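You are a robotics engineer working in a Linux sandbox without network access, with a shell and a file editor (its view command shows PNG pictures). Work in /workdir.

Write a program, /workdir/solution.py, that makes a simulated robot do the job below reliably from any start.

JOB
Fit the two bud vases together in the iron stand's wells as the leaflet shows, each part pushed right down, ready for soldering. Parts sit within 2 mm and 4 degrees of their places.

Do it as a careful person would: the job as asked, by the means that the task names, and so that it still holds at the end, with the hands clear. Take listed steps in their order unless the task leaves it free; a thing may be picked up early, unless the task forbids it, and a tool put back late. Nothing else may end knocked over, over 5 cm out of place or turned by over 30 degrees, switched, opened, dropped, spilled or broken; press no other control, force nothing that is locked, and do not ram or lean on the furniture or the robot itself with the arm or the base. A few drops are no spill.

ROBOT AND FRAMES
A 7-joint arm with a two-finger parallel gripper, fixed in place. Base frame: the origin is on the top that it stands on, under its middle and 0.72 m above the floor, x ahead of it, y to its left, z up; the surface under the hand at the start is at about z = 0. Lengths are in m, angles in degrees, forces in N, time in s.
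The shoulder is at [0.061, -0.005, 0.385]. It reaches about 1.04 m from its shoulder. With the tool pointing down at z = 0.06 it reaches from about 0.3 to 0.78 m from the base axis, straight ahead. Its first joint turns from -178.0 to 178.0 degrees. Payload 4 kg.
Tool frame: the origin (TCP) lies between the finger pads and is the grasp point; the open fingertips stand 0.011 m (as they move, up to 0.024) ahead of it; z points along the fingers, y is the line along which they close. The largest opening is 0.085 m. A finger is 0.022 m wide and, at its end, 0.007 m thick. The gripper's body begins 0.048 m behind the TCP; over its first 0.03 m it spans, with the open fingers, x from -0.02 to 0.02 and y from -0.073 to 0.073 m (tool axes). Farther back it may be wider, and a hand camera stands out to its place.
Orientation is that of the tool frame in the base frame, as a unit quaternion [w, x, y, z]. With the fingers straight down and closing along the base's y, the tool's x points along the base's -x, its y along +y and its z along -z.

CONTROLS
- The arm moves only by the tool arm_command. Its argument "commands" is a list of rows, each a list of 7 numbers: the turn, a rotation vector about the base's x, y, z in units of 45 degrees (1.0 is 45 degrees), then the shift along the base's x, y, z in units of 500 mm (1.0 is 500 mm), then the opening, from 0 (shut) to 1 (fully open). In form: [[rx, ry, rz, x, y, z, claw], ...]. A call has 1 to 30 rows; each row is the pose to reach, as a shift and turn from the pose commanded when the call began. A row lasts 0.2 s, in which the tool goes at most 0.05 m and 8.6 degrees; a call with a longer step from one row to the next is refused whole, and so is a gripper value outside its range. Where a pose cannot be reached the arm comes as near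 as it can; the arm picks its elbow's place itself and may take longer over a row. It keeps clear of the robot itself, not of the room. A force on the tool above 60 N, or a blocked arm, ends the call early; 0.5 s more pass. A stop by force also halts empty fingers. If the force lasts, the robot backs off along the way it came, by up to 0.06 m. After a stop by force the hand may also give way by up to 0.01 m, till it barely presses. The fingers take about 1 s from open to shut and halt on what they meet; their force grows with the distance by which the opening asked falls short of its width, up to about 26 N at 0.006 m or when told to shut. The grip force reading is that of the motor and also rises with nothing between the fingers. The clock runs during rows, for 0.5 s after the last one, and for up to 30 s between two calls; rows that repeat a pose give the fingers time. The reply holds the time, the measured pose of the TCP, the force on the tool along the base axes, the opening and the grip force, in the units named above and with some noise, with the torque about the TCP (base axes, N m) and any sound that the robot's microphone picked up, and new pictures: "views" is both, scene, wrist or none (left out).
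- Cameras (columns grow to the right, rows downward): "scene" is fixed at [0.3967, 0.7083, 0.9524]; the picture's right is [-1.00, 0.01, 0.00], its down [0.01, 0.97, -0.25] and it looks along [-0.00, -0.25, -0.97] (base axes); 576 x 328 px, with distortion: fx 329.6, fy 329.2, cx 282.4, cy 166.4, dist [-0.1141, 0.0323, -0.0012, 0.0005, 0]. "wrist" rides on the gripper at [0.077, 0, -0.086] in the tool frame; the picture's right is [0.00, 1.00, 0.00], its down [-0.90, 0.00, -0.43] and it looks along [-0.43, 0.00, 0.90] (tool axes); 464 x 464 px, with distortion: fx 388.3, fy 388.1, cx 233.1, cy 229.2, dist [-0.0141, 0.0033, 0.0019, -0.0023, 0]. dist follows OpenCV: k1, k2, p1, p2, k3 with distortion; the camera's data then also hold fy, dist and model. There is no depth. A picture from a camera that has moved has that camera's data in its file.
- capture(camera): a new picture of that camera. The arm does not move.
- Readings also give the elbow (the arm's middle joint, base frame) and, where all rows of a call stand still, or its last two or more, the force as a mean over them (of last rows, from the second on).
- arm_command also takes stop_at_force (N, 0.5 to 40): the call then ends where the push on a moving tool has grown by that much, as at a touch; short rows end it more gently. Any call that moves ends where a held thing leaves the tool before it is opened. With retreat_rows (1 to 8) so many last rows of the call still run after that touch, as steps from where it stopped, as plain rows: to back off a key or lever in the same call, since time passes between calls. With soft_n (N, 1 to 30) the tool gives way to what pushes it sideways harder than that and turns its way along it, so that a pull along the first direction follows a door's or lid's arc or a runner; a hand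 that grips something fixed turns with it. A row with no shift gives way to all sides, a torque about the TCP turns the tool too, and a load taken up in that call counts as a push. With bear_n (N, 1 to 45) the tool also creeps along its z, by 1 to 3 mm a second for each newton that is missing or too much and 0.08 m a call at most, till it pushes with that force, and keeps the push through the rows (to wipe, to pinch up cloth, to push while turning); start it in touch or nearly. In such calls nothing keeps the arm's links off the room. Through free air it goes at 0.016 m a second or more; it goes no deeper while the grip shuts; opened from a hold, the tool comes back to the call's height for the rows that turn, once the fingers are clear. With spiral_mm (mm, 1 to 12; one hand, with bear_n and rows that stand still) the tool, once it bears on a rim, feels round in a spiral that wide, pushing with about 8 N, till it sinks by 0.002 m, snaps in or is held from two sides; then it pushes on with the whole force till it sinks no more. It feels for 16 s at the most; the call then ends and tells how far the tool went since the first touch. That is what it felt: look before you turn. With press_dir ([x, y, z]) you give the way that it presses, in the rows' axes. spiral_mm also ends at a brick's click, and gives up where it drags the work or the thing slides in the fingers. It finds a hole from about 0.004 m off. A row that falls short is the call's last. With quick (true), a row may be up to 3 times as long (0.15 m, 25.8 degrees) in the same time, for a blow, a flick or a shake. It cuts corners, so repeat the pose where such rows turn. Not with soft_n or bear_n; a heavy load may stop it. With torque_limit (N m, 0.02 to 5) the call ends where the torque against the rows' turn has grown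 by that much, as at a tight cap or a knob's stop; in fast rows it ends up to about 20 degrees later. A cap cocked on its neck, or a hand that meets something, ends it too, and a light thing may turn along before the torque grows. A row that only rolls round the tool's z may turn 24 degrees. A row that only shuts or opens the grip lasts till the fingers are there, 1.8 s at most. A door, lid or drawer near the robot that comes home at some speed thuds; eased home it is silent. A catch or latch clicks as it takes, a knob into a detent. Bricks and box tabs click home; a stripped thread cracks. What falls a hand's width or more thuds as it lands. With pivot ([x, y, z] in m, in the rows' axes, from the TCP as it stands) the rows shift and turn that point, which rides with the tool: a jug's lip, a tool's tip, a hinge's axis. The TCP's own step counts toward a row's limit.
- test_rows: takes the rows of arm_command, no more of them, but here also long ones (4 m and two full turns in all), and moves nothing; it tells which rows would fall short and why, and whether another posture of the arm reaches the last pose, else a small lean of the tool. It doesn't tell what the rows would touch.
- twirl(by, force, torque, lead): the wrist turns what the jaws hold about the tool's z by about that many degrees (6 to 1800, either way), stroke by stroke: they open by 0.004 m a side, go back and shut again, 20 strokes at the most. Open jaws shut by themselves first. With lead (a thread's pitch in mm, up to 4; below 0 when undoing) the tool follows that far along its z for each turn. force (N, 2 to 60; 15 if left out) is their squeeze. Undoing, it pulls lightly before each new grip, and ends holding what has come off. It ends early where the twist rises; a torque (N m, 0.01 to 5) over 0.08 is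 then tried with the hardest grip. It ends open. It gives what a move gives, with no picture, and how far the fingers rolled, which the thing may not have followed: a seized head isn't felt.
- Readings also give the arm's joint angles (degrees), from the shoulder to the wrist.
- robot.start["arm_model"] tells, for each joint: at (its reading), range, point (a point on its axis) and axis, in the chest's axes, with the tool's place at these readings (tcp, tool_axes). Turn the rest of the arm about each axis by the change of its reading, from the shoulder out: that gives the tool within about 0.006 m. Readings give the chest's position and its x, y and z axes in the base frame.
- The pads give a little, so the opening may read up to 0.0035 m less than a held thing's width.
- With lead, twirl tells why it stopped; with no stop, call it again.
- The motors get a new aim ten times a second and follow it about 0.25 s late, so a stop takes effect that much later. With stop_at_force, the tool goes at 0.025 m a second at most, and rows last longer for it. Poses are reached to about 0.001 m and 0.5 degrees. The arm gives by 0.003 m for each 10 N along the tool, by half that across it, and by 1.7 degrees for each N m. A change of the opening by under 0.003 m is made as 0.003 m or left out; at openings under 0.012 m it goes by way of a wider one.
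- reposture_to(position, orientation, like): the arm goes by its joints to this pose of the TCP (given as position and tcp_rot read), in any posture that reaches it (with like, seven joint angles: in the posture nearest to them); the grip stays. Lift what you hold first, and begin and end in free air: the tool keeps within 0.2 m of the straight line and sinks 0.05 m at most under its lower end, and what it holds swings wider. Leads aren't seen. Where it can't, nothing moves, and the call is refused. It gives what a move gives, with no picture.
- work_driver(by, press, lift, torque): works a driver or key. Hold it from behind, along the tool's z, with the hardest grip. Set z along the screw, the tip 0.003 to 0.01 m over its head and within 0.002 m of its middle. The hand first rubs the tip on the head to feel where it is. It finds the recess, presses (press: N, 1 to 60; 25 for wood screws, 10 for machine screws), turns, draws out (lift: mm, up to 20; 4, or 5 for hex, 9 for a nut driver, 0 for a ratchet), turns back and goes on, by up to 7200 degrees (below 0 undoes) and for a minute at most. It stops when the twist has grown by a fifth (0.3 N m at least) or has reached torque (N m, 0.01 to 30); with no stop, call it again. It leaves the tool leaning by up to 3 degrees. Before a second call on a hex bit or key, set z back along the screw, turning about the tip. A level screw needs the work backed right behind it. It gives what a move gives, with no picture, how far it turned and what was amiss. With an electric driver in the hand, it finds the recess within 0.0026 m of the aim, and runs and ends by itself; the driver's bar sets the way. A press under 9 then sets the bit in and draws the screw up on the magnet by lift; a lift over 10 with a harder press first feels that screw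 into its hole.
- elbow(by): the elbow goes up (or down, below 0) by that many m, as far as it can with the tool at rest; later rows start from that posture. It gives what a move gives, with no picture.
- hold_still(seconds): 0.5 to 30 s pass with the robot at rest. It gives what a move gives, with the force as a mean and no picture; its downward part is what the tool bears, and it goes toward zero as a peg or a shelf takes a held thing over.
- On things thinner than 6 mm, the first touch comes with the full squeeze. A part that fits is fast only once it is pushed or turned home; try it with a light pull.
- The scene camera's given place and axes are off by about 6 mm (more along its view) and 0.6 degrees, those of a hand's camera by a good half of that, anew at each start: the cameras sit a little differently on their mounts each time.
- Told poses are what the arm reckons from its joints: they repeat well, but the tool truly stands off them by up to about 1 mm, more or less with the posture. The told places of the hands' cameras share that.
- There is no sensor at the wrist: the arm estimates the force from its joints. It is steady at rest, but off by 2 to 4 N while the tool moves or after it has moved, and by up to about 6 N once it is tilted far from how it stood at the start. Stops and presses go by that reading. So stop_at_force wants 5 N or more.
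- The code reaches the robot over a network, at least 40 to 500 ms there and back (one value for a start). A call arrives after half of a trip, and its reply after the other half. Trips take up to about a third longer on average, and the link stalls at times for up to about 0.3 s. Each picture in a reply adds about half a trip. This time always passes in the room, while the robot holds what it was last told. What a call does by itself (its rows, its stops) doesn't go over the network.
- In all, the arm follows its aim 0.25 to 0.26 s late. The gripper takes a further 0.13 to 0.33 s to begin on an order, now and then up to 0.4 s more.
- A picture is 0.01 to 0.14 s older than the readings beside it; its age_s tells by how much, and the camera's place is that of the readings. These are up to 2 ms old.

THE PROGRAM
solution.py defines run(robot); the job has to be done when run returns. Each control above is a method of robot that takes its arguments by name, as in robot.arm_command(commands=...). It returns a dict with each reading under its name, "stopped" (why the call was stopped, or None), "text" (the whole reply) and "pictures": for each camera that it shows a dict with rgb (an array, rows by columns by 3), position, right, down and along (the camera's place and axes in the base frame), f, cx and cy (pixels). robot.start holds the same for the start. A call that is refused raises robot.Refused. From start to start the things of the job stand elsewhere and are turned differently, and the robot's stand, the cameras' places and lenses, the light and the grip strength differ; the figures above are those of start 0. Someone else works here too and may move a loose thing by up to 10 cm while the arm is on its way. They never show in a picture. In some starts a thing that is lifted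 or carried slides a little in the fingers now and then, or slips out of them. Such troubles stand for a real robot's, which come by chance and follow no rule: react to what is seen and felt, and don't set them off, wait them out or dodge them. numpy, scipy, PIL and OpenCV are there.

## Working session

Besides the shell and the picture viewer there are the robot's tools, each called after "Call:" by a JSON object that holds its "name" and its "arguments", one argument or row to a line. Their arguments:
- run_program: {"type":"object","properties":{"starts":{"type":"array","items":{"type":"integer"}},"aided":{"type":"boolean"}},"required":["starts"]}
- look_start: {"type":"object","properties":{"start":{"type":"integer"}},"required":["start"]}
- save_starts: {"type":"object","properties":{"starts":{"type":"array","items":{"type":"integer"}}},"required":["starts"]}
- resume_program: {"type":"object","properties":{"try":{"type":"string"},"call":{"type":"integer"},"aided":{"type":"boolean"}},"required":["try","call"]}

Start 0 reads:
time_s: 0.0
position: [0.4887, 0.2373, 0.2705]
tcp_rot: [0.0, 0.001, 1.0, 0.001]
force: [0.0, 0.0, 0.0]
wrist_torque: [0.0, 0.0, 0.0]
width: 0.0853
grasp_force: 0.1
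joint angles: [12.4, 34.6, -26.3, 88.8, 16.7, 60.6, 137.0]
elbow: [0.2921, 0.0451, 0.7331]
chest position: [-0.0001, 0.0001, 0.3848]
chest axes: [[1.0, 0.0, 0.0], [0.0, 1.0, 0.0], [0.0, 0.0, 1.0]]
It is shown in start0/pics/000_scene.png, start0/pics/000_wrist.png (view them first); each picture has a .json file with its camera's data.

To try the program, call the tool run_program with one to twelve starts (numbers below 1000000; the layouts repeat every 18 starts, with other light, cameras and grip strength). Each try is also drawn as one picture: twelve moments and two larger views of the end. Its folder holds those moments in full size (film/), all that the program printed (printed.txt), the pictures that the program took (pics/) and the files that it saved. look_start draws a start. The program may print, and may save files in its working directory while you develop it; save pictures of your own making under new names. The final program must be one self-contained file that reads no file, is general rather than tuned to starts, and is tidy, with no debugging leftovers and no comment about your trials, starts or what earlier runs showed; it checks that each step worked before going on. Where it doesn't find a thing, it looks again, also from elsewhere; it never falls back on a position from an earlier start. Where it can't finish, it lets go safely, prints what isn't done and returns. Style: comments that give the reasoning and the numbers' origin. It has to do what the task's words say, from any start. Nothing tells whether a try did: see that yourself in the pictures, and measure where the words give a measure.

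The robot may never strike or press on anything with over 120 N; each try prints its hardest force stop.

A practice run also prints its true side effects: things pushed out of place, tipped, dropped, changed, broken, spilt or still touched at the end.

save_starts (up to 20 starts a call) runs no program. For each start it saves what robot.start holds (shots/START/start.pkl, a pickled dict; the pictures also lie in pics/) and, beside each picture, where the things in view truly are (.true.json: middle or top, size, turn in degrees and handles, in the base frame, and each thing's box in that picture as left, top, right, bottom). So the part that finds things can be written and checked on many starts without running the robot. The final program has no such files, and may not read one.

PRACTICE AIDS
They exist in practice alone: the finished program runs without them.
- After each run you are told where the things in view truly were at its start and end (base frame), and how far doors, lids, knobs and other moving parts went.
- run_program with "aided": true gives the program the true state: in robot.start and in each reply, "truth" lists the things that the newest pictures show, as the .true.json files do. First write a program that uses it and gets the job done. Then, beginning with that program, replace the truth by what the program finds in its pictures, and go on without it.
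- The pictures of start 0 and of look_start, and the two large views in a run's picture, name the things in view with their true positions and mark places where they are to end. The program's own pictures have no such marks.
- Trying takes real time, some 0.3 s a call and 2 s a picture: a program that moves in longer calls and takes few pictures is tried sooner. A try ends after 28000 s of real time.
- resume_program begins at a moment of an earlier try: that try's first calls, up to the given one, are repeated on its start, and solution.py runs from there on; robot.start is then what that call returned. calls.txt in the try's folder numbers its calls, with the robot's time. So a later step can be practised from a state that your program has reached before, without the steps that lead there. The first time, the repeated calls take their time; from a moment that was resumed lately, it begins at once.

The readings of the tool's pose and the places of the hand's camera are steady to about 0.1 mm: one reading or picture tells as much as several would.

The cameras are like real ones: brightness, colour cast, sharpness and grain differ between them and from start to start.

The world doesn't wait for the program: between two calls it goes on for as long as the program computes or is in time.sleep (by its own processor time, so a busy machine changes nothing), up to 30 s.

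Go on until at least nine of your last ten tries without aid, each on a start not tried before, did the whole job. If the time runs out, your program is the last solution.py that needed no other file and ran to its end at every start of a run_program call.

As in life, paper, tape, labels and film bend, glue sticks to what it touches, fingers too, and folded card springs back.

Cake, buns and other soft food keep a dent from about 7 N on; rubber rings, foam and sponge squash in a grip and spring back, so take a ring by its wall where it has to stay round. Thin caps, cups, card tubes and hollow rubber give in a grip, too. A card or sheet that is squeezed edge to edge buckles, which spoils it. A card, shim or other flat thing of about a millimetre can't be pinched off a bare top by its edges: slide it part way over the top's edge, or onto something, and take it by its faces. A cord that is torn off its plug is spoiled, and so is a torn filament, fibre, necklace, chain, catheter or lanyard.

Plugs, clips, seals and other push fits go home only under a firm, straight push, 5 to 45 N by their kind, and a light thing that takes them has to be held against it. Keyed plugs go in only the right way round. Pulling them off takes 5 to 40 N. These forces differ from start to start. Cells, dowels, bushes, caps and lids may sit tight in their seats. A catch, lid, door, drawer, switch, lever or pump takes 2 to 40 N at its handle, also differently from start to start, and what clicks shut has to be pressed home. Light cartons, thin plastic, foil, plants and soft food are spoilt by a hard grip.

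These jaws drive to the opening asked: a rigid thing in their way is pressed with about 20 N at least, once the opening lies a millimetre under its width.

```bash
cd /workdir; ls -laR . | head -50; cat start0/pics/*.json
```

```text
.:
total 16
drwxr-xr-x  4 agent agent 4096 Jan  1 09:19 .
drwxr-xr-x 22 root  root  4096 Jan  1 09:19 ..
drwxr-xr-x  2 agent agent 4096 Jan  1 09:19 pics
drwxr-xr-x  3 agent agent 4096 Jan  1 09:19 start0

./pics:
total 8
drwxr-xr-x 2 agent agent 4096 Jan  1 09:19 .
drwxr-xr-x 4 agent agent 4096 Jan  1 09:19 ..

./start0:
total 12
drwxr-xr-x 3 agent agent 4096 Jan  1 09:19 .
drwxr-xr-x 4 agent agent 4096 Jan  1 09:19 ..
drwxr-xr-x 2 agent agent 4096 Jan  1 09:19 pics

./start0/pics:
total 560
drwxr-xr-x 2 agent agent   4096 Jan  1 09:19 .
drwxr-xr-x 3 agent agent   4096 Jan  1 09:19 ..
-rw-r--r-- 1 agent agent    277 Jan  1  1970 000_scene.json
-rw-r--r-- 1 agent agent 297253 Jan  1  1970 000_scene.png
-rw-r--r-- 1 agent agent    274 Jan  1  1970 000_wrist.json
-rw-r--r-- 1 agent agent 255845 Jan  1  1970 000_wrist.png
{"position": [0.3967, 0.7083, 0.9524], "right": [-0.9999, 0.0142, 0.0], "down": [0.0137, 0.9686, -0.2483], "along": [-0.0035, -0.2483, -0.9687], "f": 329.6, "cx": 282.4, "cy": 166.4, "fy": 329.2, "dist": [-0.1141, 0.0323, -0.0012, 0.0005, 0], "model": "radial", "age_s": 0.045}{"position": [0.4113, 0.2386, 0.3568], "right": [0.0025, 1.0, 0.0021], "down": [0.9027, -0.0031, 0.4302], "along": [0.4302, 0.0008, -0.9027], "f": 388.3, "cx": 233.1, "cy": 229.2, "fy": 388.1, "dist": [-0.0141, 0.0033, 0.0019, -0.0023, 0], "model": "radial", "age_s": 0.044}
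```

View /workdir/start0/pics/000_scene.png

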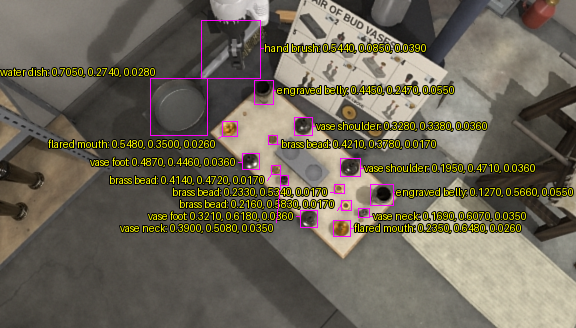

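View /workdir/start0/pics/000_wrist.png

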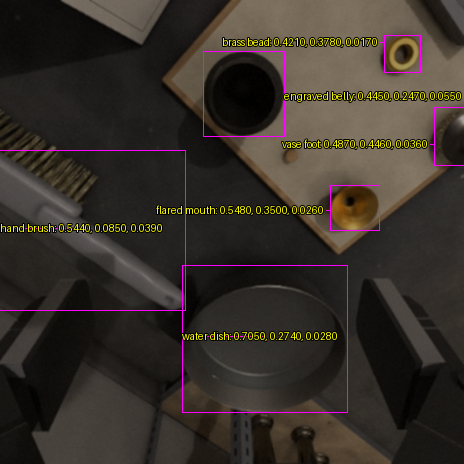

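Call:
{"name": "save_starts", "arguments": {
  "starts": [0,1,2,3,4,5,6,7,8,9,10,11,12,13,14,15,16,17]
}}

```text
shots/0: start.pkl, pics/000_scene.true.json, pics/000_wrist.true.json
shots/1: start.pkl, pics/000_scene.true.json, pics/000_wrist.true.json
shots/2: start.pkl, pics/000_scene.true.json, pics/000_wrist.true.json
shots/3: start.pkl, pics/000_scene.true.json, pics/000_wrist.true.json
shots/4: start.pkl, pics/000_scene.true.json, pics/000_wrist.true.json
shots/5: start.pkl, pics/000_scene.true.json, pics/000_wrist.true.json
shots/6: start.pkl, pics/000_scene.true.json, pics/000_wrist.true.json
shots/7: start.pkl, pics/000_scene.true.json, pics/000_wrist.true.json
shots/8: start.pkl, pics/000_scene.true.json, pics/000_wrist.true.json
shots/9: start.pkl, pics/000_scene.true.json, pics/000_wrist.true.json
shots/10: start.pkl, pics/000_scene.true.json, pics/000_wrist.true.json
shots/11: start.pkl, pics/000_scene.true.json, pics/000_wrist.true.json
shots/12: start.pkl, pics/000_scene.true.json, pics/000_wrist.true.json
shots/13: start.pkl, pics/000_scene.true.json, pics/000_wrist.true.json
shots/14: start.pkl, pics/000_scene.true.json, pics/000_wrist.true.json
shots/15: start.pkl, pics/000_scene.true.json, pics/000_wrist.true.json
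shots/16: start.pkl, pics/000_scene.true.json, pics/000_wrist.true.json
shots/17: start.pkl, pics/000_scene.true.json, pics/000_wrist.true.json
```

Call:
{"name": "look_start", "arguments": {
  "start": 1
}}

```text
time_s: 0.0
position: [0.0227, 0.4591, 0.3149]
tcp_rot: [0.0, 0.001, 1.0, 0.0]
force: [0.0, 0.0, 0.0]
wrist_torque: [0.0, 0.0, 0.0]
width: 0.0853
grasp_force: 0.0
joint angles: [89.6, 25.6, -7.1, 91.2, 3.5, 63.4, 82.3]
elbow: [0.0671, 0.1811, 0.765]
chest position: [0.0, -0.0001, 0.3847]
chest axes: [[1.0, 0.0, 0.0], [0.0, 1.0, 0.0], [0.0, 0.0, 1.0]]
pictures: runs/002_start1/pics/000_scene.png, runs/002_start1/pics/000_wrist.png
```

```bash
cd /workdir; ls shots/0 shots/0/pics; cat shots/0/pics/000_scene.true.json; echo; python3 -c "
import pickle
s=pickle.load(open('shots/0/start.pkl','rb'))
for k,v in s.items():
    if k!='pictures': print(k, v)
for k,v in s['pictures'].items(): print(k,{a:b for a,b in v.items() if a!='rgb'})
"; nproc; free -g; python3 -c "import cv2, scipy, numpy; print(cv2.__version__, scipy.__version__, numpy.__version__)"; pip list 2>/dev/null
```

```text
shots/0:
pics
start.pkl

shots/0/pics:
000_scene.json
000_scene.png
000_scene.true.json
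000_wrist.json
000_wrist.png
000_wrist.true.json
{"time_s": 0.0, "things": [{"name": "vase foot", "centre": [0.487, 0.446, 0.036], "size": [0.048, 0.048, 0.047], "yaw": -149.0, "tilt": 0, "foot_top_z": [0.012, 0.059], "box": [242, 153, 259, 169]}, {"name": "vase foot", "centre": [0.321, 0.618, 0.036], "size": [0.048, 0.048, 0.047], "yaw": -115.0, "tilt": 0, "foot_top_z": [0.012, 0.059], "box": [300, 210, 317, 227]}, {"name": "brass bead", "centre": [0.414, 0.472, 0.017], "size": [0.027, 0.027, 0.01], "yaw": -48.0, "tilt": 0, "foot_top_z": [0.012, 0.022], "box": [271, 165, 280, 174]}, {"name": "brass bead", "centre": [0.216, 0.583, 0.017], "size": [0.027, 0.027, 0.01], "yaw": 135.0, "tilt": 0, "foot_top_z": [0.012, 0.022], "box": [341, 200, 351, 210]}, {"name": "engraved belly", "centre": [0.445, 0.247, 0.055], "size": [0.054, 0.054, 0.085], "yaw": 135.0, "tilt": 0, "foot_top_z": [0.012, 0.097], "box": [254, 80, 273, 104]}, {"name": "engraved belly", "centre": [0.127, 0.566, 0.055], "size": [0.054, 0.054, 0.085], "yaw": 135.0, "tilt": 0, "foot_top_z": [0.012, 0.097], "box": [370, 184, 393, 205]}, {"name": "vase shoulder", "centre": [0.328, 0.338, 0.036], "size": [0.054, 0.054, 0.048], "yaw": 5.0, "tilt": 0, "foot_top_z": [0.012, 0.06], "box": [294, 117, 312, 135]}, {"name": "vase shoulder", "centre": [0.195, 0.471, 0.036], "size": [0.054, 0.054, 0.048], "yaw": 97.0, "tilt": 0, "foot_top_z": [0.012, 0.06], "box": [340, 158, 360, 176]}, {"name": "brass bead", "centre": [0.421, 0.378, 0.017], "size": [0.027, 0.027, 0.01], "yaw": 135.0, "tilt": 0, "foot_top_z": [0.012, 0.022], "box": [268, 135, 277, 144]}, {"name": "brass bead", "centre": [0.233, 0.534, 0.017], "size": [0.027, 0.027, 0.01], "yaw": 166.0, "tilt": 0, "foot_top_z": [0.012, 0.022], "box": [334, 184, 344, 193]}, {"name":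 "vase neck", "centre": [0.39, 0.508, 0.035], "size": [0.021, 0.021, 0.045], "yaw": 49.0, "tilt": 0, "foot_top_z": [0.012, 0.057], "box": [280, 175, 288, 185]}, {"name": "vase neck", "centre": [0.169, 0.607, 0.035], "size": [0.021, 0.021, 0.045], "yaw": 28.0, "tilt": 0, "foot_top_z": [0.012, 0.057], "box": [358, 208, 369, 217]}, {"name": "flared mouth", "centre": [0.548, 0.35, 0.026], "size": [0.044, 0.044, 0.028], "yaw": 135.0, "tilt": 0, "foot_top_z": [0.012, 0.04], "box": [222, 121, 237, 136]}, {"name": "flared mouth", "centre": [0.235, 0.648, 0.026], "size": [0.044, 0.044, 0.028], "yaw": 20.0, "tilt": 0, "foot_top_z": [0.012, 0.04], "box": [333, 220, 350, 236]}, {"name": "hand brush", "centre": [0.544, 0.085, 0.039], "size": [0.284, 0.036, 0.078], "yaw": -129.0, "tilt": 0, "foot_top_z": [0.0, 0.078], "handles": [[0.598, 0.151, 0.063]], "box": [201, 20, 260, 78]}, {"name": "water dish", "centre": [0.705, 0.274, 0.028], "size": [0.17, 0.166, 0.056], "yaw": 135.0, "tilt": 0, "foot_top_z": [0.0, 0.056], "box": [150, 78, 207, 135]}]}
stopped None
text time_s: 0.0
position: [0.4887, 0.2373, 0.2705]
tcp_rot: [0.0, 0.001, 1.0, 0.001]
force: [0.0, 0.0, 0.0]
wrist_torque: [0.0, 0.0, 0.0]
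width: 0.0853
grasp_force: 0.1
joint angles: [12.4, 34.6, -26.3, 88.8, 16.7, 60.6, 137.0]
elbow: [0.2921, 0.0451, 0.7331]
chest position: [-0.0001, 0.0001, 0.3848]
chest axes: [[1.0, 0.0, 0.0], [0.0, 1.0, 0.0], [0.0, 0.0, 1.0]]
time_s 0.0
position [0.4887, 0.2373, 0.2705]
tcp_rot [0.0, 0.001, 1.0, 0.001]
force [0.0, 0.0, 0.0]
wrist_torque [0.0, 0.0, 0.0]
width 0.0853
grasp_force 0.1
joint angles [12.4, 34.6, -26.3, 88.8, 16.7, 60.6, 137.0]
elbow [0.2921, 0.0451, 0.7331]
chest position [-0.0001, 0.0001, 0.3848]
chest axes [[1.0, 0.0, 0.0], [0.0, 1.0, 0.0], [0.0, 0.0, 1.0]]
arm_model {'at': [12.43, 34.59, -26.27, 88.76, 16.66, 60.57, 136.99], 'range': [[-175.0, 175.0], [-126.0, 126.0], [-175.0, 175.0], [2.0, 145.0], [-175.0, 175.0], [-117.0, 117.0], [-175.0, 175.0]], 'point': [[0.06, 0.0, -0.1283], [0.0612, -0.0052, 0.0], [0.1792, 0.0142, 0.1732], [0.2923, 0.045, 0.348], [0.4217, 0.1738, 0.2473], [0.4891, 0.2368, 0.1952], [0.4889, 0.2372, 0.0278]], 'axis': [[0.0, 0.0, 1.0], [-0.2152, 0.9766, 0.0], [-0.5544, -0.1222, -0.8232], [-0.5488, 0.7973, 0.2513], [-0.6375, -0.5936, 0.4911], [-0.6808, 0.7325, 0.0016], [0.0008, -0.0014, 1.0]], 'slides': [False, False, False, False, False, False, False], 'tcp': [0.4887, 0.2374, -0.1143], 'tool_axes': [[-1.0, 0.0019, 0.0008], [0.0019, 1.0, 0.0014], [-0.0008, 0.0014, -1.0]]}
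scene {'position': array([0.3967, 0.7083, 0.9524]), 'right': array([-0.9999,  0.0142,  0.    ]), 'down': array([ 0.0137,  0.9686, -0.2483]), 'along': array([-0.0035, -0.2483, -0.9687]), 'f': 329.6, 'cx': 282.4, 'cy': 166.4, 'fy': 329.2, 'dist': array([-0.1141,  0.0323, -0.0012,  0.0005,  0.    ]), 'model': 'radial', 'age_s': 0.045}
wrist {'position': array([0.4113, 0.2386, 0.3568]), 'right': array([0.0025, 1.    , 0.0021]), 'down': array([ 0.9027, -0.0031,  0.4302]), 'along': array([ 4.302e-01,  8.000e-04, -9.027e-01]), 'f': 388.3, 'cx': 233.1, 'cy': 229.2, 'fy': 388.1, 'dist': array([-0.0141,  0.0033,  0.0019, -0.0023,  0.    ]), 'model': 'radial', 'age_s': 0.044}
2
               total        used        free      shared  buff/cache   available
Mem:               3           0           3           0           0           3
Swap:              0           0           0
4.12.0 1.16.1 2.3.5
```

View /workdir/runs/002_start1/pics/000_scene.png

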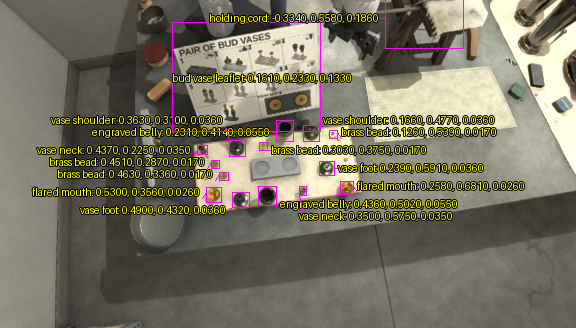

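View /workdir/runs/002_start1/pics/000_wrist.png

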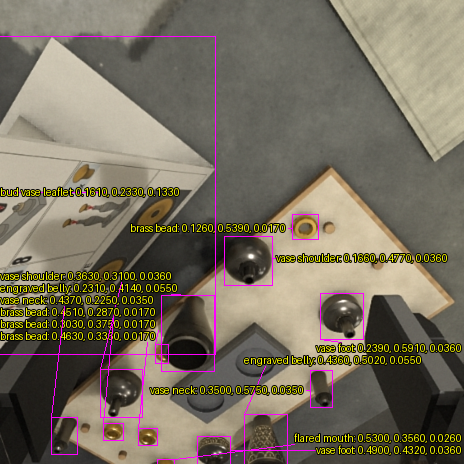

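```bash
cd /workdir; mkdir -p tmp; python3 -c "
import cv2, numpy as np
ims=[cv2.imread(f'shots/{i}/pics/000_scene.png') for i in range(18)]
print([i.shape for i in ims])
for k in range(2):
    rows=[np.hstack(ims[k*9+r*3:k*9+r*3+3]) for r in range(3)]
    cv2.imwrite(f'tmp/scenes{k}.png',np.vstack(rows))
ims=[cv2.imread(f'shots/{i}/pics/000_wrist.png') for i in range(18)]
for k in range(2):
    rows=[np.hstack(ims[k*9+r*3:k*9+r*3+3]) for r in range(3)]
    cv2.imwrite(f'tmp/wrists{k}.png',np.vstack(rows))
"
```

```text
[(328, 576, 3), (328, 576, 3), (328, 576, 3), (328, 576, 3), (328, 576, 3), (328, 576, 3), (328, 576, 3), (328, 576, 3), (328, 576, 3), (328, 576, 3), (328, 576, 3), (328, 576, 3), (328, 576, 3), (328, 576, 3), (328, 576, 3), (328, 576, 3), (328, 576, 3), (328, 576, 3)]
```

View /workdir/tmp/scenes0.png

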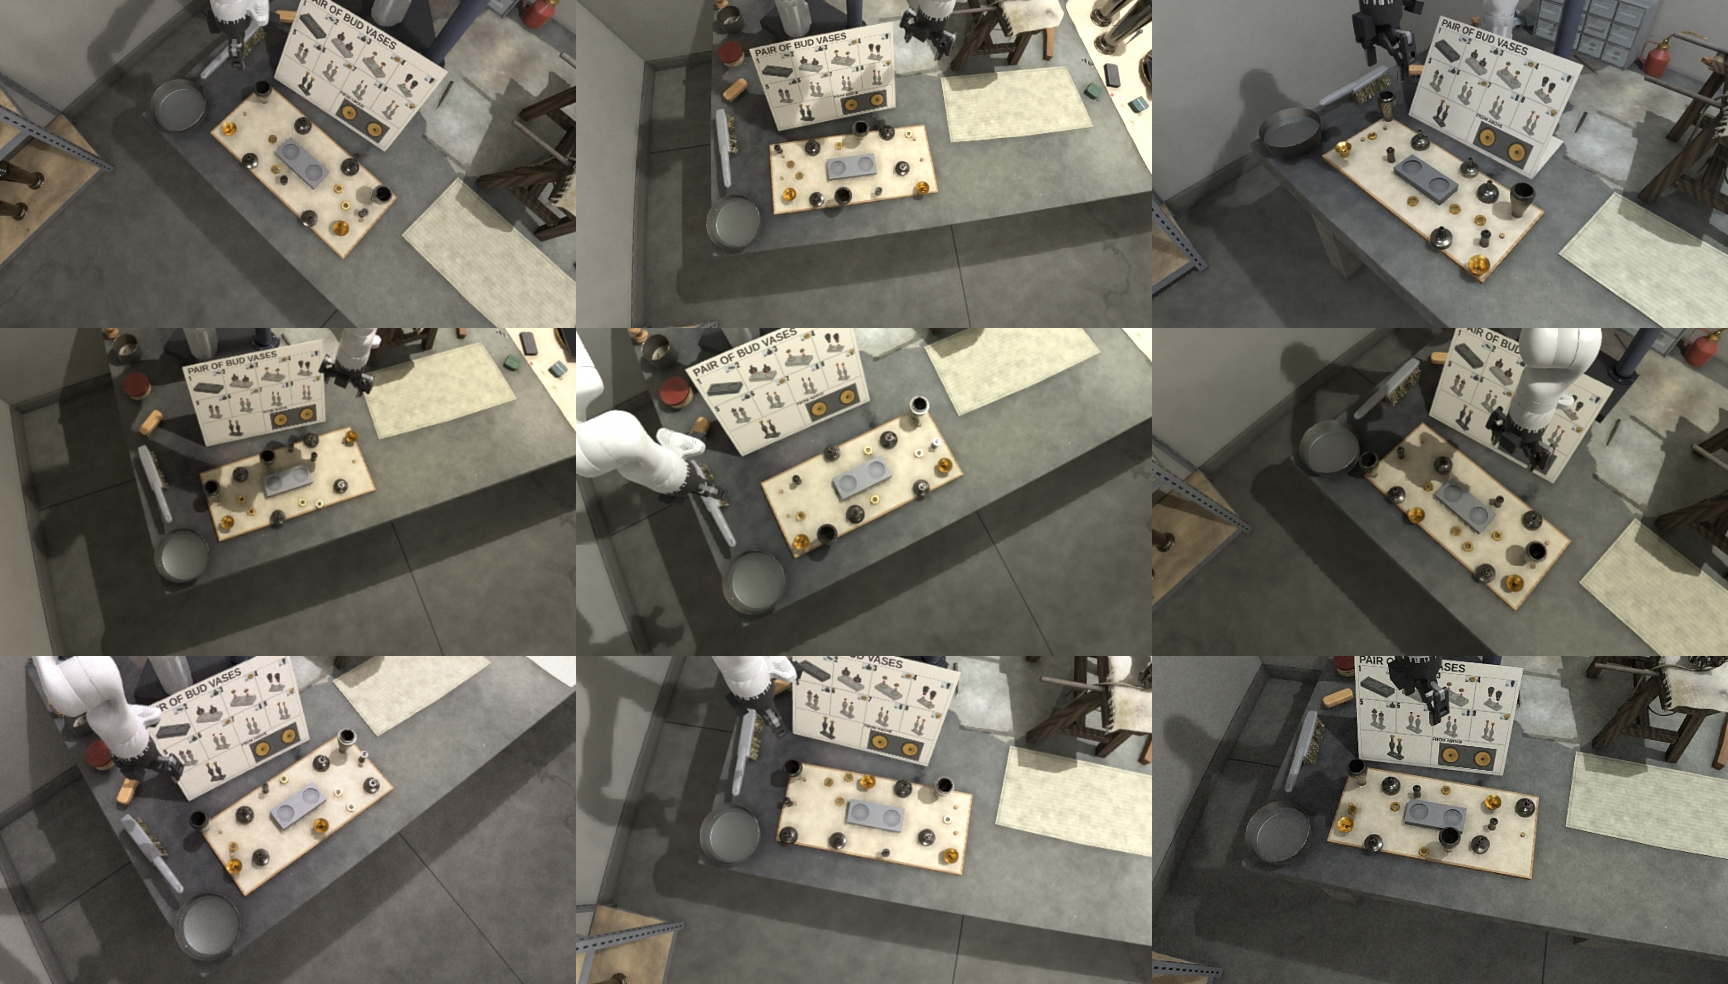

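View /workdir/tmp/scenes1.png

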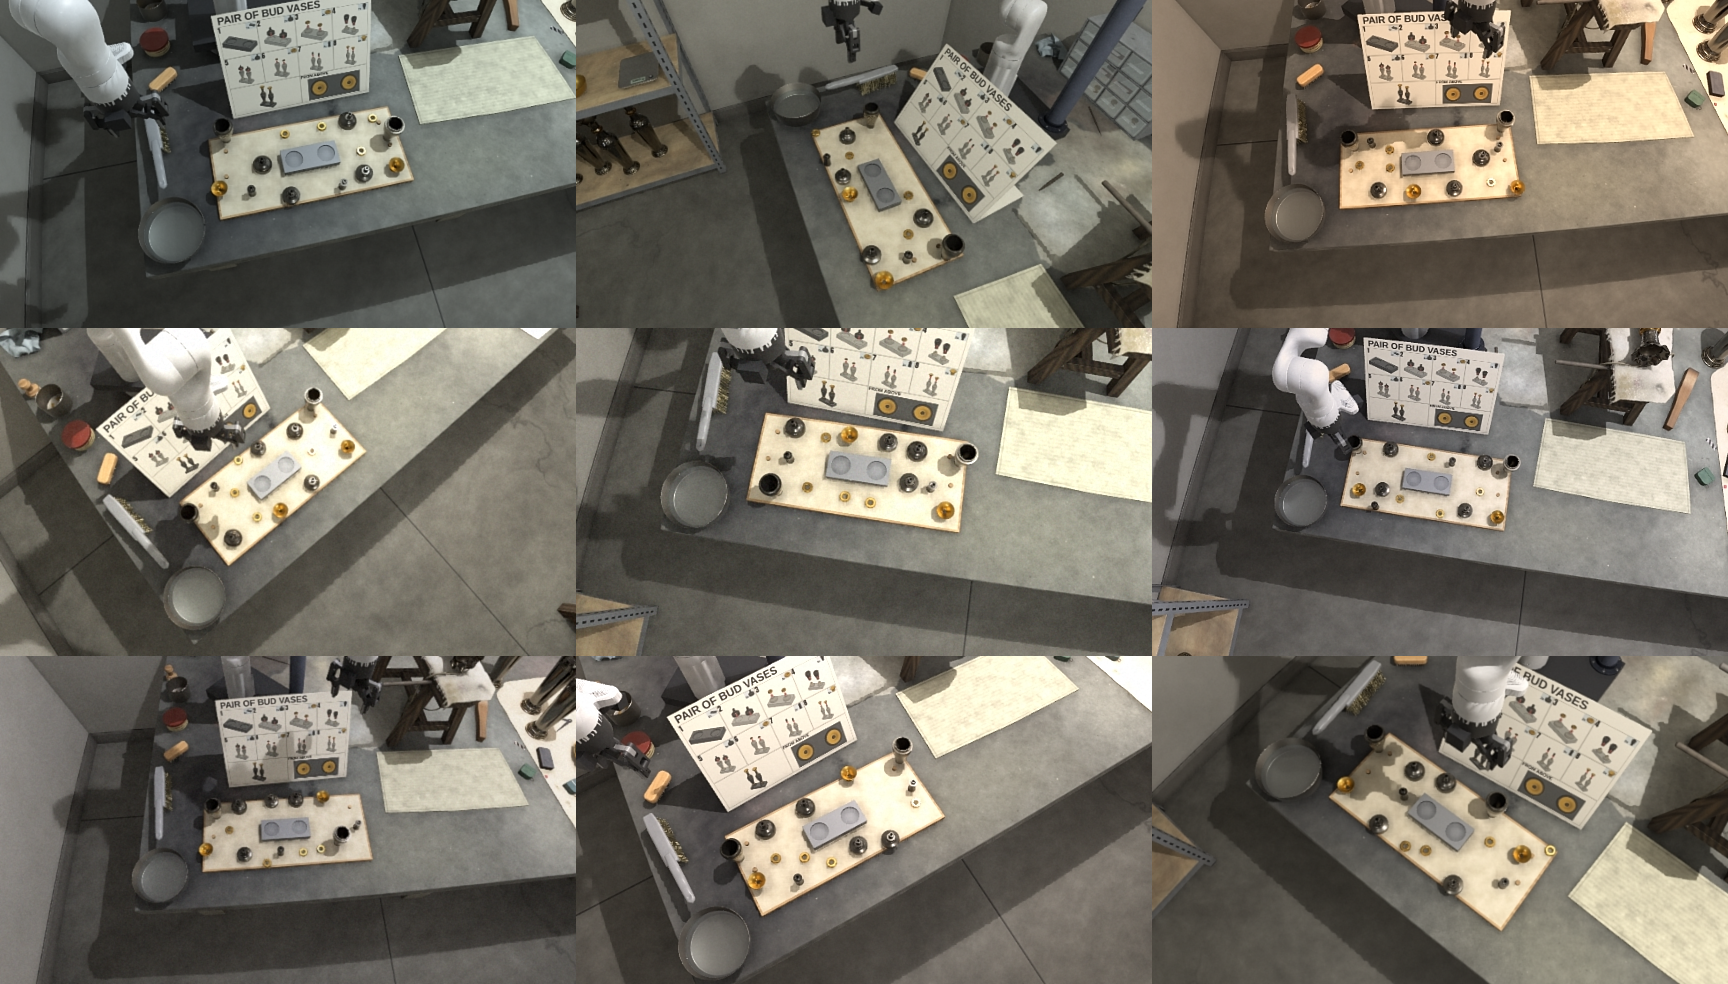

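View /workdir/tmp/wrists0.png

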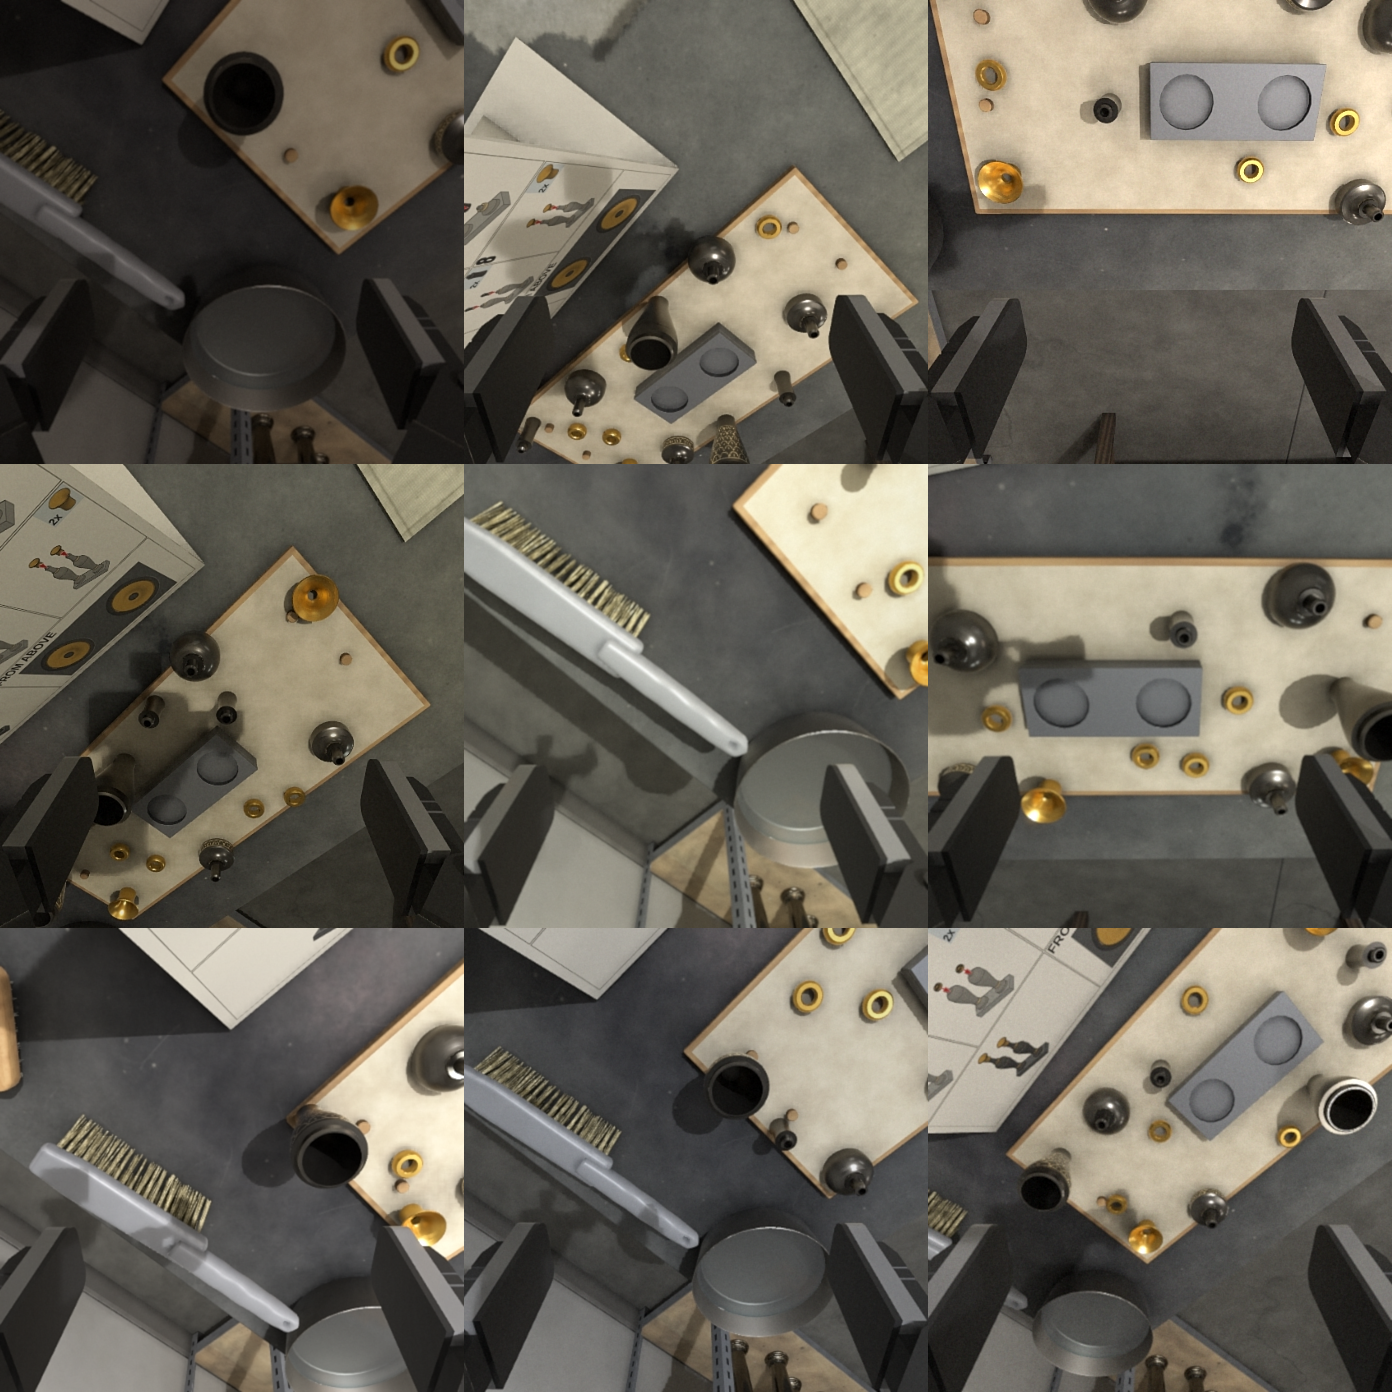

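```bash
cd /workdir; python3 -c "
import json,pickle,numpy as np
from collections import defaultdict
S=defaultdict(set)
for i in range(18):
    t=json.load(open(f'shots/{i}/pics/000_scene.true.json'))['things']
    s=pickle.load(open(f'shots/{i}/start.pkl','rb'))
    print(i,s['position'],s['tcp_rot'],s['joint angles'], s['pictures']['scene']['position'], s['pictures']['scene']['f'], s['pictures']['wrist']['f'], s['chest position'])
    for x in t:
        S[x['name']].add(tuple(x['size'])+tuple(x['foot_top_z'])+(x['tilt'],))
    print('   ',[(x['name'],x['centre'],x['yaw']) for x in t if x['name'] not in ('vase foot','brass bead','engraved belly','vase shoulder','vase neck','flared mouth','hand brush','water dish', 'holding cord')], sum(x['name'] in ('vase foot','brass bead','engraved belly','vase shoulder','vase neck','flared mouth') for x in t))
for k,v in S.items(): print(k,v)
"
```

```text
0 [0.4887, 0.2373, 0.2705] [0.0, 0.001, 1.0, 0.001] [12.4, 34.6, -26.3, 88.8, 16.7, 60.6, 137.0] [0.3967 0.7083 0.9524] 329.6 388.3 [-0.0001, 0.0001, 0.3848]
    [] 14
1 [0.0227, 0.4591, 0.3149] [0.0, 0.001, 1.0, 0.0] [89.6, 25.6, -7.1, 91.2, 3.5, 63.4, 82.3] [0.528  0.6359 0.9944] 305.3 388.3 [0.0, -0.0001, 0.3847]Traceback (most recent call last):
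  File "<string>", line 10, in <module>
    S[x['name']].add(tuple(x['size'])+tuple(x['foot_top_z'])+(x['tilt'],))
                           ~^^^^^^^^
KeyError: 'size'
```

```bash
cd /workdir; python3 -c "
import json,pickle,numpy as np
from collections import defaultdict
S=defaultdict(set)
P=('vase foot','brass bead','engraved belly','vase shoulder','vase neck','flared mouth')
for i in range(18):
    t=json.load(open(f'shots/{i}/pics/000_scene.true.json'))['things']
    s=pickle.load(open(f'shots/{i}/start.pkl','rb'))
    print(i,s['position'],s['tcp_rot'],s['joint angles'], s['pictures']['scene']['position'], s['pictures']['scene']['f'], s['pictures']['wrist']['f'])
    for x in t:
        if 'size' in x: S[x['name']].add(tuple(x['size'])+tuple(x.get('foot_top_z',()))+(x.get('tilt'),))
    print('   ',[(x['name'],x.get('centre'),x.get('yaw')) for x in t if x['name'] not in P+('hand brush','water dish', 'holding cord')], sum(x['name'] in P for x in t))
for k,v in S.items(): print(k,v)
t=json.load(open(f'shots/1/pics/000_scene.true.json'))['things']
print([x for x in t if x['name'] not in P])
"
```

```text
0 [0.4887, 0.2373, 0.2705] [0.0, 0.001, 1.0, 0.001] [12.4, 34.6, -26.3, 88.8, 16.7, 60.6, 137.0] [0.3967 0.7083 0.9524] 329.6 388.3
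    [] 14
1 [0.0227, 0.4591, 0.3149] [0.0, 0.001, 1.0, 0.0] [89.6, 25.6, -7.1, 91.2, 3.5, 63.4, 82.3] [0.528  0.6359 0.9944] 305.3 388.3
    [('bud vase leaflet', [0.161, 0.233, 0.133], 140.0)] 14
2 [0.5396, 0.0652, 0.3156] [0.001, 0.0, 1.0, 0.0] [-25.0, 40.4, -58.2, 85.2, 35.0, 73.8, 143.2] [0.9511 0.5627 0.6899] 368.9 388.3
    [('iron soldering stand', [0.51, 0.135, 0.023], 90.0), ('vase parts board', [0.51, 0.135, 0.01], 90.0)] 14
3 [0.1063, 0.5074, 0.3169] [0.0, 0.0, 1.0, 0.0] [80.7, 31.5, -6.5, 80.7, 3.6, 67.9, 92.4] [0.6874 0.607  1.3109] 406.6 388.3
    [('bud vase leaflet', [0.138, 0.254, 0.133], 129.0), ('iron soldering stand', [0.336, 0.456, 0.023], 135.0)] 14
4 [0.5227, 0.1494, 0.2609] [0.001, -0.001, 1.0, 0.0] [-7.5, 38.9, -42.0, 90.1, 28.5, 62.1, 138.2] [0.5475 0.5243 0.9978] 349.2 388.3
    [] 14
5 [0.4783, 0.1256, 0.2548] [-0.001, -0.001, 1.0, 0.0] [-12.7, 34.7, -44.6, 100.3, 28.4, 57.0, 137.3] [0.8577 0.2504 0.9176] 357.1 388.3
    [('iron soldering stand', [0.56, 0.085, 0.023], 90.0), ('vase parts board', [0.56, 0.085, 0.01], 90.0)] 14
6 [0.4307, 0.0971, 0.2575] [0.0, 0.0, 1.0, 0.0] [-20.7, 29.7, -49.7, 110.0, 28.1, 53.2, 137.3] [0.7104 0.4381 0.9462] 341.4 388.3
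    [('nail brush', [0.396, -0.092, 0.017], 173.0)] 14
7 [0.4453, 0.1919, 0.3163] [0.0, 0.0, 1.0, 0.0] [1.3, 25.9, -36.2, 96.1, 16.8, 63.4, 137.7] [0.491  0.5912 1.012 ] 350.3 388.3
    [('bud vase leaflet', [0.184, 0.195, 0.133], 131.0)] 14
8 [0.2761, 0.3348, 0.3617] [0.0, 0.0, 1.0, 0.0] [52.8, 15.1, -5.3, 97.5, 1.5, 67.5, 121.5] [0.5377 0.764  0.9286] 377.2 388.3
    [('bud vase leaflet', [0.158, 0.204, 0.133], 138.0), ('iron soldering stand', [0.301, 0.421, 0.023], 135.0)] 14
9 [0.4904, -0.2341, 0.3161] [0.0, 0.0, 1.0, 0.0] [-11.3, 30.1, 27.6, 86.0, -14.6, 67.5, -138.7] [ 0.8895 -0.0119  0.9533] 368.0 388.3
    [] 14
10 [0.5072, -0.1253, 0.301] [0.0, -0.001, 1.0, 0.0] [16.9, 33.1, 51.6, 93.4, -27.6, 67.2, -138.7] [0.7522 0.5914 0.8221] 334.1 388.3
    [] 14
11 [0.1304, 0.4149, 0.3399] [0.0, 0.0, 1.0, 0.001] [75.7, 19.1, -6.0, 96.2, 2.1, 64.8, 97.7] [0.5665 0.675  0.9389] 324.0 388.3
    [('bud vase leaflet', [0.098, 0.278, 0.133], 133.0), ('iron soldering stand', [0.336, 0.456, 0.023], 135.0)] 14
12 [0.3413, 0.3244, 0.2747] [0.0, 0.0, 1.0, 0.0] [42.3, 25.0, -9.2, 101.0, 4.7, 54.4, 126.6] [0.6065 0.4942 0.97  ] 334.3 388.3
    [('bud vase leaflet', [0.207, 0.211, 0.133], 139.0), ('iron soldering stand', [0.336, 0.456, 0.023], 135.0)] 14
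13 [0.4646, -0.0145, 0.359] [0.001, 0.0, 1.0, 0.0] [-49.5, 50.7, -96.1, 95.3, 50.3, 91.3, 131.5] [0.7697 0.1891 0.9607] 385.8 388.3
    [('bud vase leaflet', [0.264, 0.131, 0.133], 87.0), ('iron soldering stand', [0.51, 0.135, 0.023], 90.0)] 14
14 [0.4983, 0.2777, 0.3106] [0.0, 0.0, 1.0, 0.0] [20.6, 34.5, -19.9, 78.8, 12.0, 68.8, 138.4] [0.5281 0.7454 1.312 ] 406.6 388.3
    [] 14
15 [0.0535, 0.4309, 0.3506] [0.0, 0.0, 1.0, 0.0] [86.8, 19.8, -5.3, 92.9, 1.9, 67.4, 87.4] [0.6506 0.6946 0.9566] 310.4 388.3
    [('bud vase leaflet', [0.118, 0.269, 0.133], 137.0), ('iron soldering stand', [0.336, 0.456, 0.023], 135.0)] 14
16 [0.4516, 0.0886, 0.3598] [0.001, 0.0, 1.0, 0.0] [-33.4, 31.8, -71.7, 95.9, 31.2, 75.3, 136.0] [0.6841 0.6237 1.0105] 405.9 388.3
    [('nail brush', [0.361, -0.057, 0.017], 173.0)] 14
17 [0.4992, 0.1005, 0.3142] [0.001, -0.001, 1.0, 0.0] [-23.4, 36.9, -59.8, 92.1, 33.4, 70.5, 137.3] [0.8217 0.277  0.9821] 406.6 388.3
    [('iron soldering stand', [0.56, 0.085, 0.023], 90.0), ('vase parts board', [0.56, 0.085, 0.01], 90.0)] 14
vase foot {(0.048, 0.048, 0.047, 0.012, 0.059, 0)}
brass bead {(0.027, 0.027, 0.01, 0.012, 0.022, 0)}
engraved belly {(0.054, 0.054, 0.085, 0.012, 0.097, 0)}
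vase shoulder {(0.054, 0.054, 0.048, 0.012, 0.06, 0)}
vase neck {(0.021, 0.021, 0.045, 0.012, 0.057, 0)}
flared mouth {(0.044, 0.044, 0.028, 0.012, 0.04, 0)}
hand brush {(0.284, 0.036, 0.078, 0.0, 0.078, 0)}
water dish {(0.17, 0.166, 0.056, 0.0, 0.056, 0)}
bud vase leaflet {(0.42, 0.193, 0.265, 0.0, 0.265, 0)}
iron soldering stand {(0.156, 0.068, 0.022, 0.012, 0.034, 0)}
vase parts board {(0.54, 0.24, 0.02, 0.0, 0.02, 0)}
nail brush {(0.095, 0.036, 0.034, 0.0, 0.034, 0)}
[{'name': 'bud vase leaflet', 'centre': [0.161, 0.233, 0.133], 'size': [0.42, 0.193, 0.265], 'yaw': 140.0, 'tilt': 0, 'foot_top_z': [0.0, 0.265], 'box': [172, 22, 320, 131]}, {'name': 'holding cord', 'centre': [-0.334, 0.558, 0.186], 'corners': [[-0.369, 0.481, 0.081], [-0.231, 0.52, 0.268], [-0.306, 0.604, 0.325], [-0.422, 0.632, 0.311]], 'top_z': 0.333, 'box': [385, -11, 463, 48]}]
```

```bash
cd /workdir; cat > solution.py <<'EOF'
import numpy as np, pickle
from scipy.spatial.transform import Rotation as Rot

def Rdown(yaw, pitch=0):
    return Rot.from_euler('z', yaw, degrees=True) * Rot.from_euler('y', pitch, degrees=True) * Rot.from_matrix(np.diag([-1.,1,-1]))
def q2r(q): return Rot.from_quat([q[1],q[2],q[3],q[0]])
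class Arm:
    def __init__(s, robot):
        s.r=robot; s.last=robot.start; s.p=np.array(robot.start['position']); s.R=q2r(robot.start['tcp_rot']); s.g=1.0
    def go(s,p,R=None,g=None,views='none',rv=None,**kw):
        R = s.R if R is None else R; g = s.g if g is None else g
        d=np.array(p)-s.p
        if rv is None: rv=(R*s.R.inv()).as_rotvec(degrees=True)
        n=int(max(1,np.ceil(np.linalg.norm(d)/0.04),np.ceil(np.linalg.norm(rv)/8)))
        rows=[list(rv*k/n/45)+list(d*k/n/0.5)+[g] for k in range(1,n+1)]
        rows+= [rows[-1]]
        if views!='none': kw['views']=views
        s.last=s.r.arm_command(commands=[[float(x) for x in r] for r in rows],**kw)
        s.p=np.array(p,float); s.R=R; s.g=g
        print(s.last['text'])
        return s.last
def run(robot):
    a=Arm(robot)
    a.go([0.55,0.135,0.33])
    a.go(a.p,Rdown(-90)); a.go(a.p,Rdown(-180),views='both')
    a.go([0.55,0.135,0.26],Rdown(-180),views='wrist')
    # leaflet
    a.go([0.50,0.135,0.30],Rdown(-180,-35),views='wrist')
    for y in (0.0,0.09,0.18,0.27):
        a.go([0.42,y,0.26],Rdown(-180,-35),views='wrist')
    for y in (0.27,0.18,0.09,0.0):
        a.go([0.45,y,0.17],Rdown(-180,-35),views='wrist')
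    a.go([0.55,0.135,0.3],Rdown(-180),views='wrist')
EOF
```

```text
(no output)
```

Call:
{"name": "run_program", "arguments": {
  "starts": [13],
  "aided": true
}}

```text
start 13: the program ran to its end; ended at 30 s after 14 calls; force stops 0; side effects: none; picture: runs/003_start13/film.png
truly, at the start (base frame, m): vase foot middle [0.429, 0.199, 0.036], turned 140.0 degrees; vase foot middle [0.526, 0.264, 0.036], turned -156.0 degrees; brass bead middle [0.575, 0.015, 0.017], turned -154.0 degrees; brass bead middle [0.438, 0.038, 0.017], turned 91.0 degrees; engraved belly middle [0.596, -0.06, 0.055], turned 28.0 degrees; engraved belly middle [0.451, 0.386, 0.055], turned -134.0 degrees; vase shoulder middle [0.424, -0.046, 0.036], turned 20.0 degrees; vase shoulder middle [0.44, 0.275, 0.036], turned 90.0 degrees; brass bead middle [0.584, 0.112, 0.017], turned -13.0 degrees; brass bead middle [0.59, 0.177, 0.017], turned 0.0 degrees; vase neck middle [0.509, -0.043, 0.035], turned 7.0 degrees; vase neck middle [0.53, 0.321, 0.035], turned 100.0 degrees; flared mouth middle [0.429, 0.099, 0.026], turned 162.0 degrees; flared mouth middle [0.585, 0.36, 0.026], turned 90.0 degrees; bud vase leaflet middle [0.264, 0.131, 0.133], turned 87.0 degrees; iron soldering stand middle [0.51, 0.135, 0.023], turned 90.0 degrees
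truly, at the end (base frame, m): vase foot middle [0.429, 0.199, 0.036], turned 140.0 degrees; vase foot middle [0.526, 0.264, 0.036], turned -156.0 degrees; brass bead middle [0.575, 0.015, 0.017], turned -154.0 degrees; brass bead middle [0.438, 0.038, 0.017], turned 91.0 degrees; engraved belly middle [0.596, -0.06, 0.055], turned 28.0 degrees; engraved belly middle [0.451, 0.386, 0.055], turned -134.0 degrees; vase shoulder middle [0.424, -0.046, 0.036], turned 20.0 degrees; vase shoulder middle [0.44, 0.275, 0.036], turned 90.0 degrees; brass bead middle [0.584, 0.112, 0.017], turned -13.0 degrees; brass bead middle [0.59, 0.177, 0.017], turned 0.0 degrees; vase neck middle [0.509, -0.043, 0.035], turned 7.0 degrees; vase neck middle [0.53, 0.321, 0.035], turned 100.0 degrees; flared mouth middle [0.429, 0.099, 0.026], turned 162.0 degrees; flared mouth middle [0.585, 0.36, 0.026], turned 90.0 degrees; iron soldering stand middle [0.51, 0.135, 0.023], turned 90.0 degrees; vase parts board middle [0.51, 0.135, 0.01], turned 90.0 degrees
0.001, -0.3]
force: [1.4, -0.2, 0.0]
wrist_torque: [0.05, 0.11, 0.03]
width: 0.0852
grasp_force: 0.0
joint angles: [8.3, 56.8, -42.0, 66.1, 11.1, 94.0, -45.1]
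elbow: [0.407, 0.0439, 0.6188]
joints allow a turn about the tool's z of: [180.0, -250.0]
chest position: [0.0001, 0.0, 0.3847]
chest axes: [[1.0, 0.0, 0.0], [0.0, 1.0, 0.0], [0.0, 0.0, 1.0]]
time_s: 22.2
position: [0.4503, 0.2697, 0.1701]
tcp_rot: [0.001, 0.954, 0.001, -0.301]
force: [0.7, -0.5, 0.9]
wrist_torque: [0.29, 0.05, 0.0]
width: 0.0852
grasp_force: 0.0
joint angles: [9.4, 66.4, -39.3, 61.8, 15.2, 89.5, -41.7]
elbow: [0.4401, 0.0559, 0.5569]
joints allow a turn about the tool's z of: [170.0, -240.0]
chest position: [0.0001, 0.0, 0.3847]
chest axes: [[1.0, 0.0, 0.0], [0.0, 1.0, 0.0], [0.0, 0.0, 1.0]]
time_s: 24.0
position: [0.4499, 0.1789, 0.1699]
tcp_rot: [0.0, 0.954, 0.001, -0.3]
force: [1.8, -0.8, -0.7]
wrist_torque: [0.15, 0.34, 0.12]
width: 0.0852
grasp_force: 0.0
joint angles: [-0.8, 62.9, -39.2, 71.5, 17.7, 86.6, -36.3]
elbow: [0.433, -0.0119, 0.5801]
joints allow a turn about the tool's z of: [200.0, -240.0]
chest position: [0.0001, 0.0, 0.3847]
chest axes: [[1.0, -0.0001, 0.0], [0.0001, 1.0, 0.0], [0.0, 0.0, 1.0]]
time_s: 25.8
position: [0.45, 0.0891, 0.1699]
tcp_rot: [-0.001, 0.954, -0.002, -0.3]
force: [1.6, 0.0, 0.2]
wrist_torque: [0.29, 0.3, 0.03]
width: 0.0852
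grasp_force: 0.1
joint angles: [-9.7, 60.2, -37.1, 77.0, 19.7, 85.6, -29.0]
elbow: [0.4171, -0.068, 0.5968]
joints allow a turn about the tool's z of: [210.0, -240.0]
chest position: [0.0001, 0.0, 0.3847]
chest axes: [[1.0, -0.0001, 0.0], [0.0001, 1.0, 0.0], [0.0, 0.0, 1.0]]
time_s: 27.6
position: [0.4497, 0.0, 0.1704]
tcp_rot: [-0.001, 0.954, -0.002, -0.301]
force: [1.6, -1.0, -0.2]
wrist_torque: [0.18, 0.4, -0.06]
width: 0.0852
grasp_force: 0.0
joint angles: [-18.8, 59.4, -36.6, 78.8, 23.8, 86.7, -21.9]
elbow: [0.3991, -0.122, 0.6022]
joints allow a turn about the tool's z of: [230.0, -230.0]
chest position: [0.0001, 0.0, 0.3847]
chest axes: [[1.0, -0.0001, 0.0], [0.0001, 1.0, 0.0], [0.0, 0.0, 1.0]]
time_s: 30.0
position: [0.55, 0.135, 0.3003]
tcp_rot: [-0.001, 1.0, 0.001, 0.0]
force: [1.6, -0.6, -0.2]
wrist_torque: [0.15, 0.21, -0.1]
width: 0.0852
grasp_force: 0.0
joint angles: [-8.5, 38.5, -41.8, 81.8, 26.2, 69.6, -36.1]
elbow: [0.315, -0.0451, 0.7169]
joints allow a turn about the tool's z of: [210.0, -240.0]
chest position: [0.0001, 0.0, 0.3847]
chest axes: [[1.0, 0.0001, 0.0], [-0.0001, 1.0, 0.0], [0.0, 0.0, 1.0]]
```

```bash
cd /workdir; ls runs/003_start13 runs/003_start13/pics; cat runs/003_start13/calls.txt; cat > tmp/mont.py <<'EOF'
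import sys,cv2,numpy as np
out=sys.argv[1]; cols=int(sys.argv[2]); sc=float(sys.argv[3])
ims=[cv2.imread(f) for f in sys.argv[4:]]
ims=[cv2.resize(i,None,fx=sc,fy=sc,interpolation=cv2.INTER_CUBIC if sc>1 else cv2.INTER_AREA) for i in ims]
h=max(i.shape[0] for i in ims); w=max(i.shape[1] for i in ims)
rows=(len(ims)+cols-1)//cols
M=np.zeros((rows*h,cols*w,3),np.uint8)
for k,i in enumerate(ims):
    M[k//cols*h:k//cols*h+i.shape[0],k%cols*w:k%cols*w+i.shape[1]]=i
cv2.imwrite(out,M)
EOF
python3 tmp/mont.py tmp/m.png 4 1 runs/003_start13/pics/*wrist.png
```

```text
runs/003_start13:
calls.txt
film
film.png
pics
printed.txt
solution.py

runs/003_start13/pics:
000_scene.json
000_scene.png
000_wrist.json
000_wrist.png
004_scene.json
004_scene.png
004_wrist.json
004_wrist.png
005_wrist.json
005_wrist.png
006_wrist.json
006_wrist.png
007_wrist.json
007_wrist.png
009_wrist.json
009_wrist.png
010_wrist.json
010_wrist.png
011_wrist.json
011_wrist.png
013_wrist.json
013_wrist.png
014_wrist.json
014_wrist.png
015_wrist.json
015_wrist.png
017_wrist.json
017_wrist.png
018_wrist.json
018_wrist.png
1 1.9 s arm_command
2 5.3 s arm_command
3 8.8 s arm_command
4 10.5 s arm_command
5 12.7 s arm_command
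6 14.9 s arm_command
7 16.7 s arm_command
8 18.5 s arm_command
9 20.4 s arm_command
10 22.2 s arm_command
11 24.0 s arm_command
12 25.8 s arm_command
13 27.6 s arm_command
14 30.0 s arm_command
```

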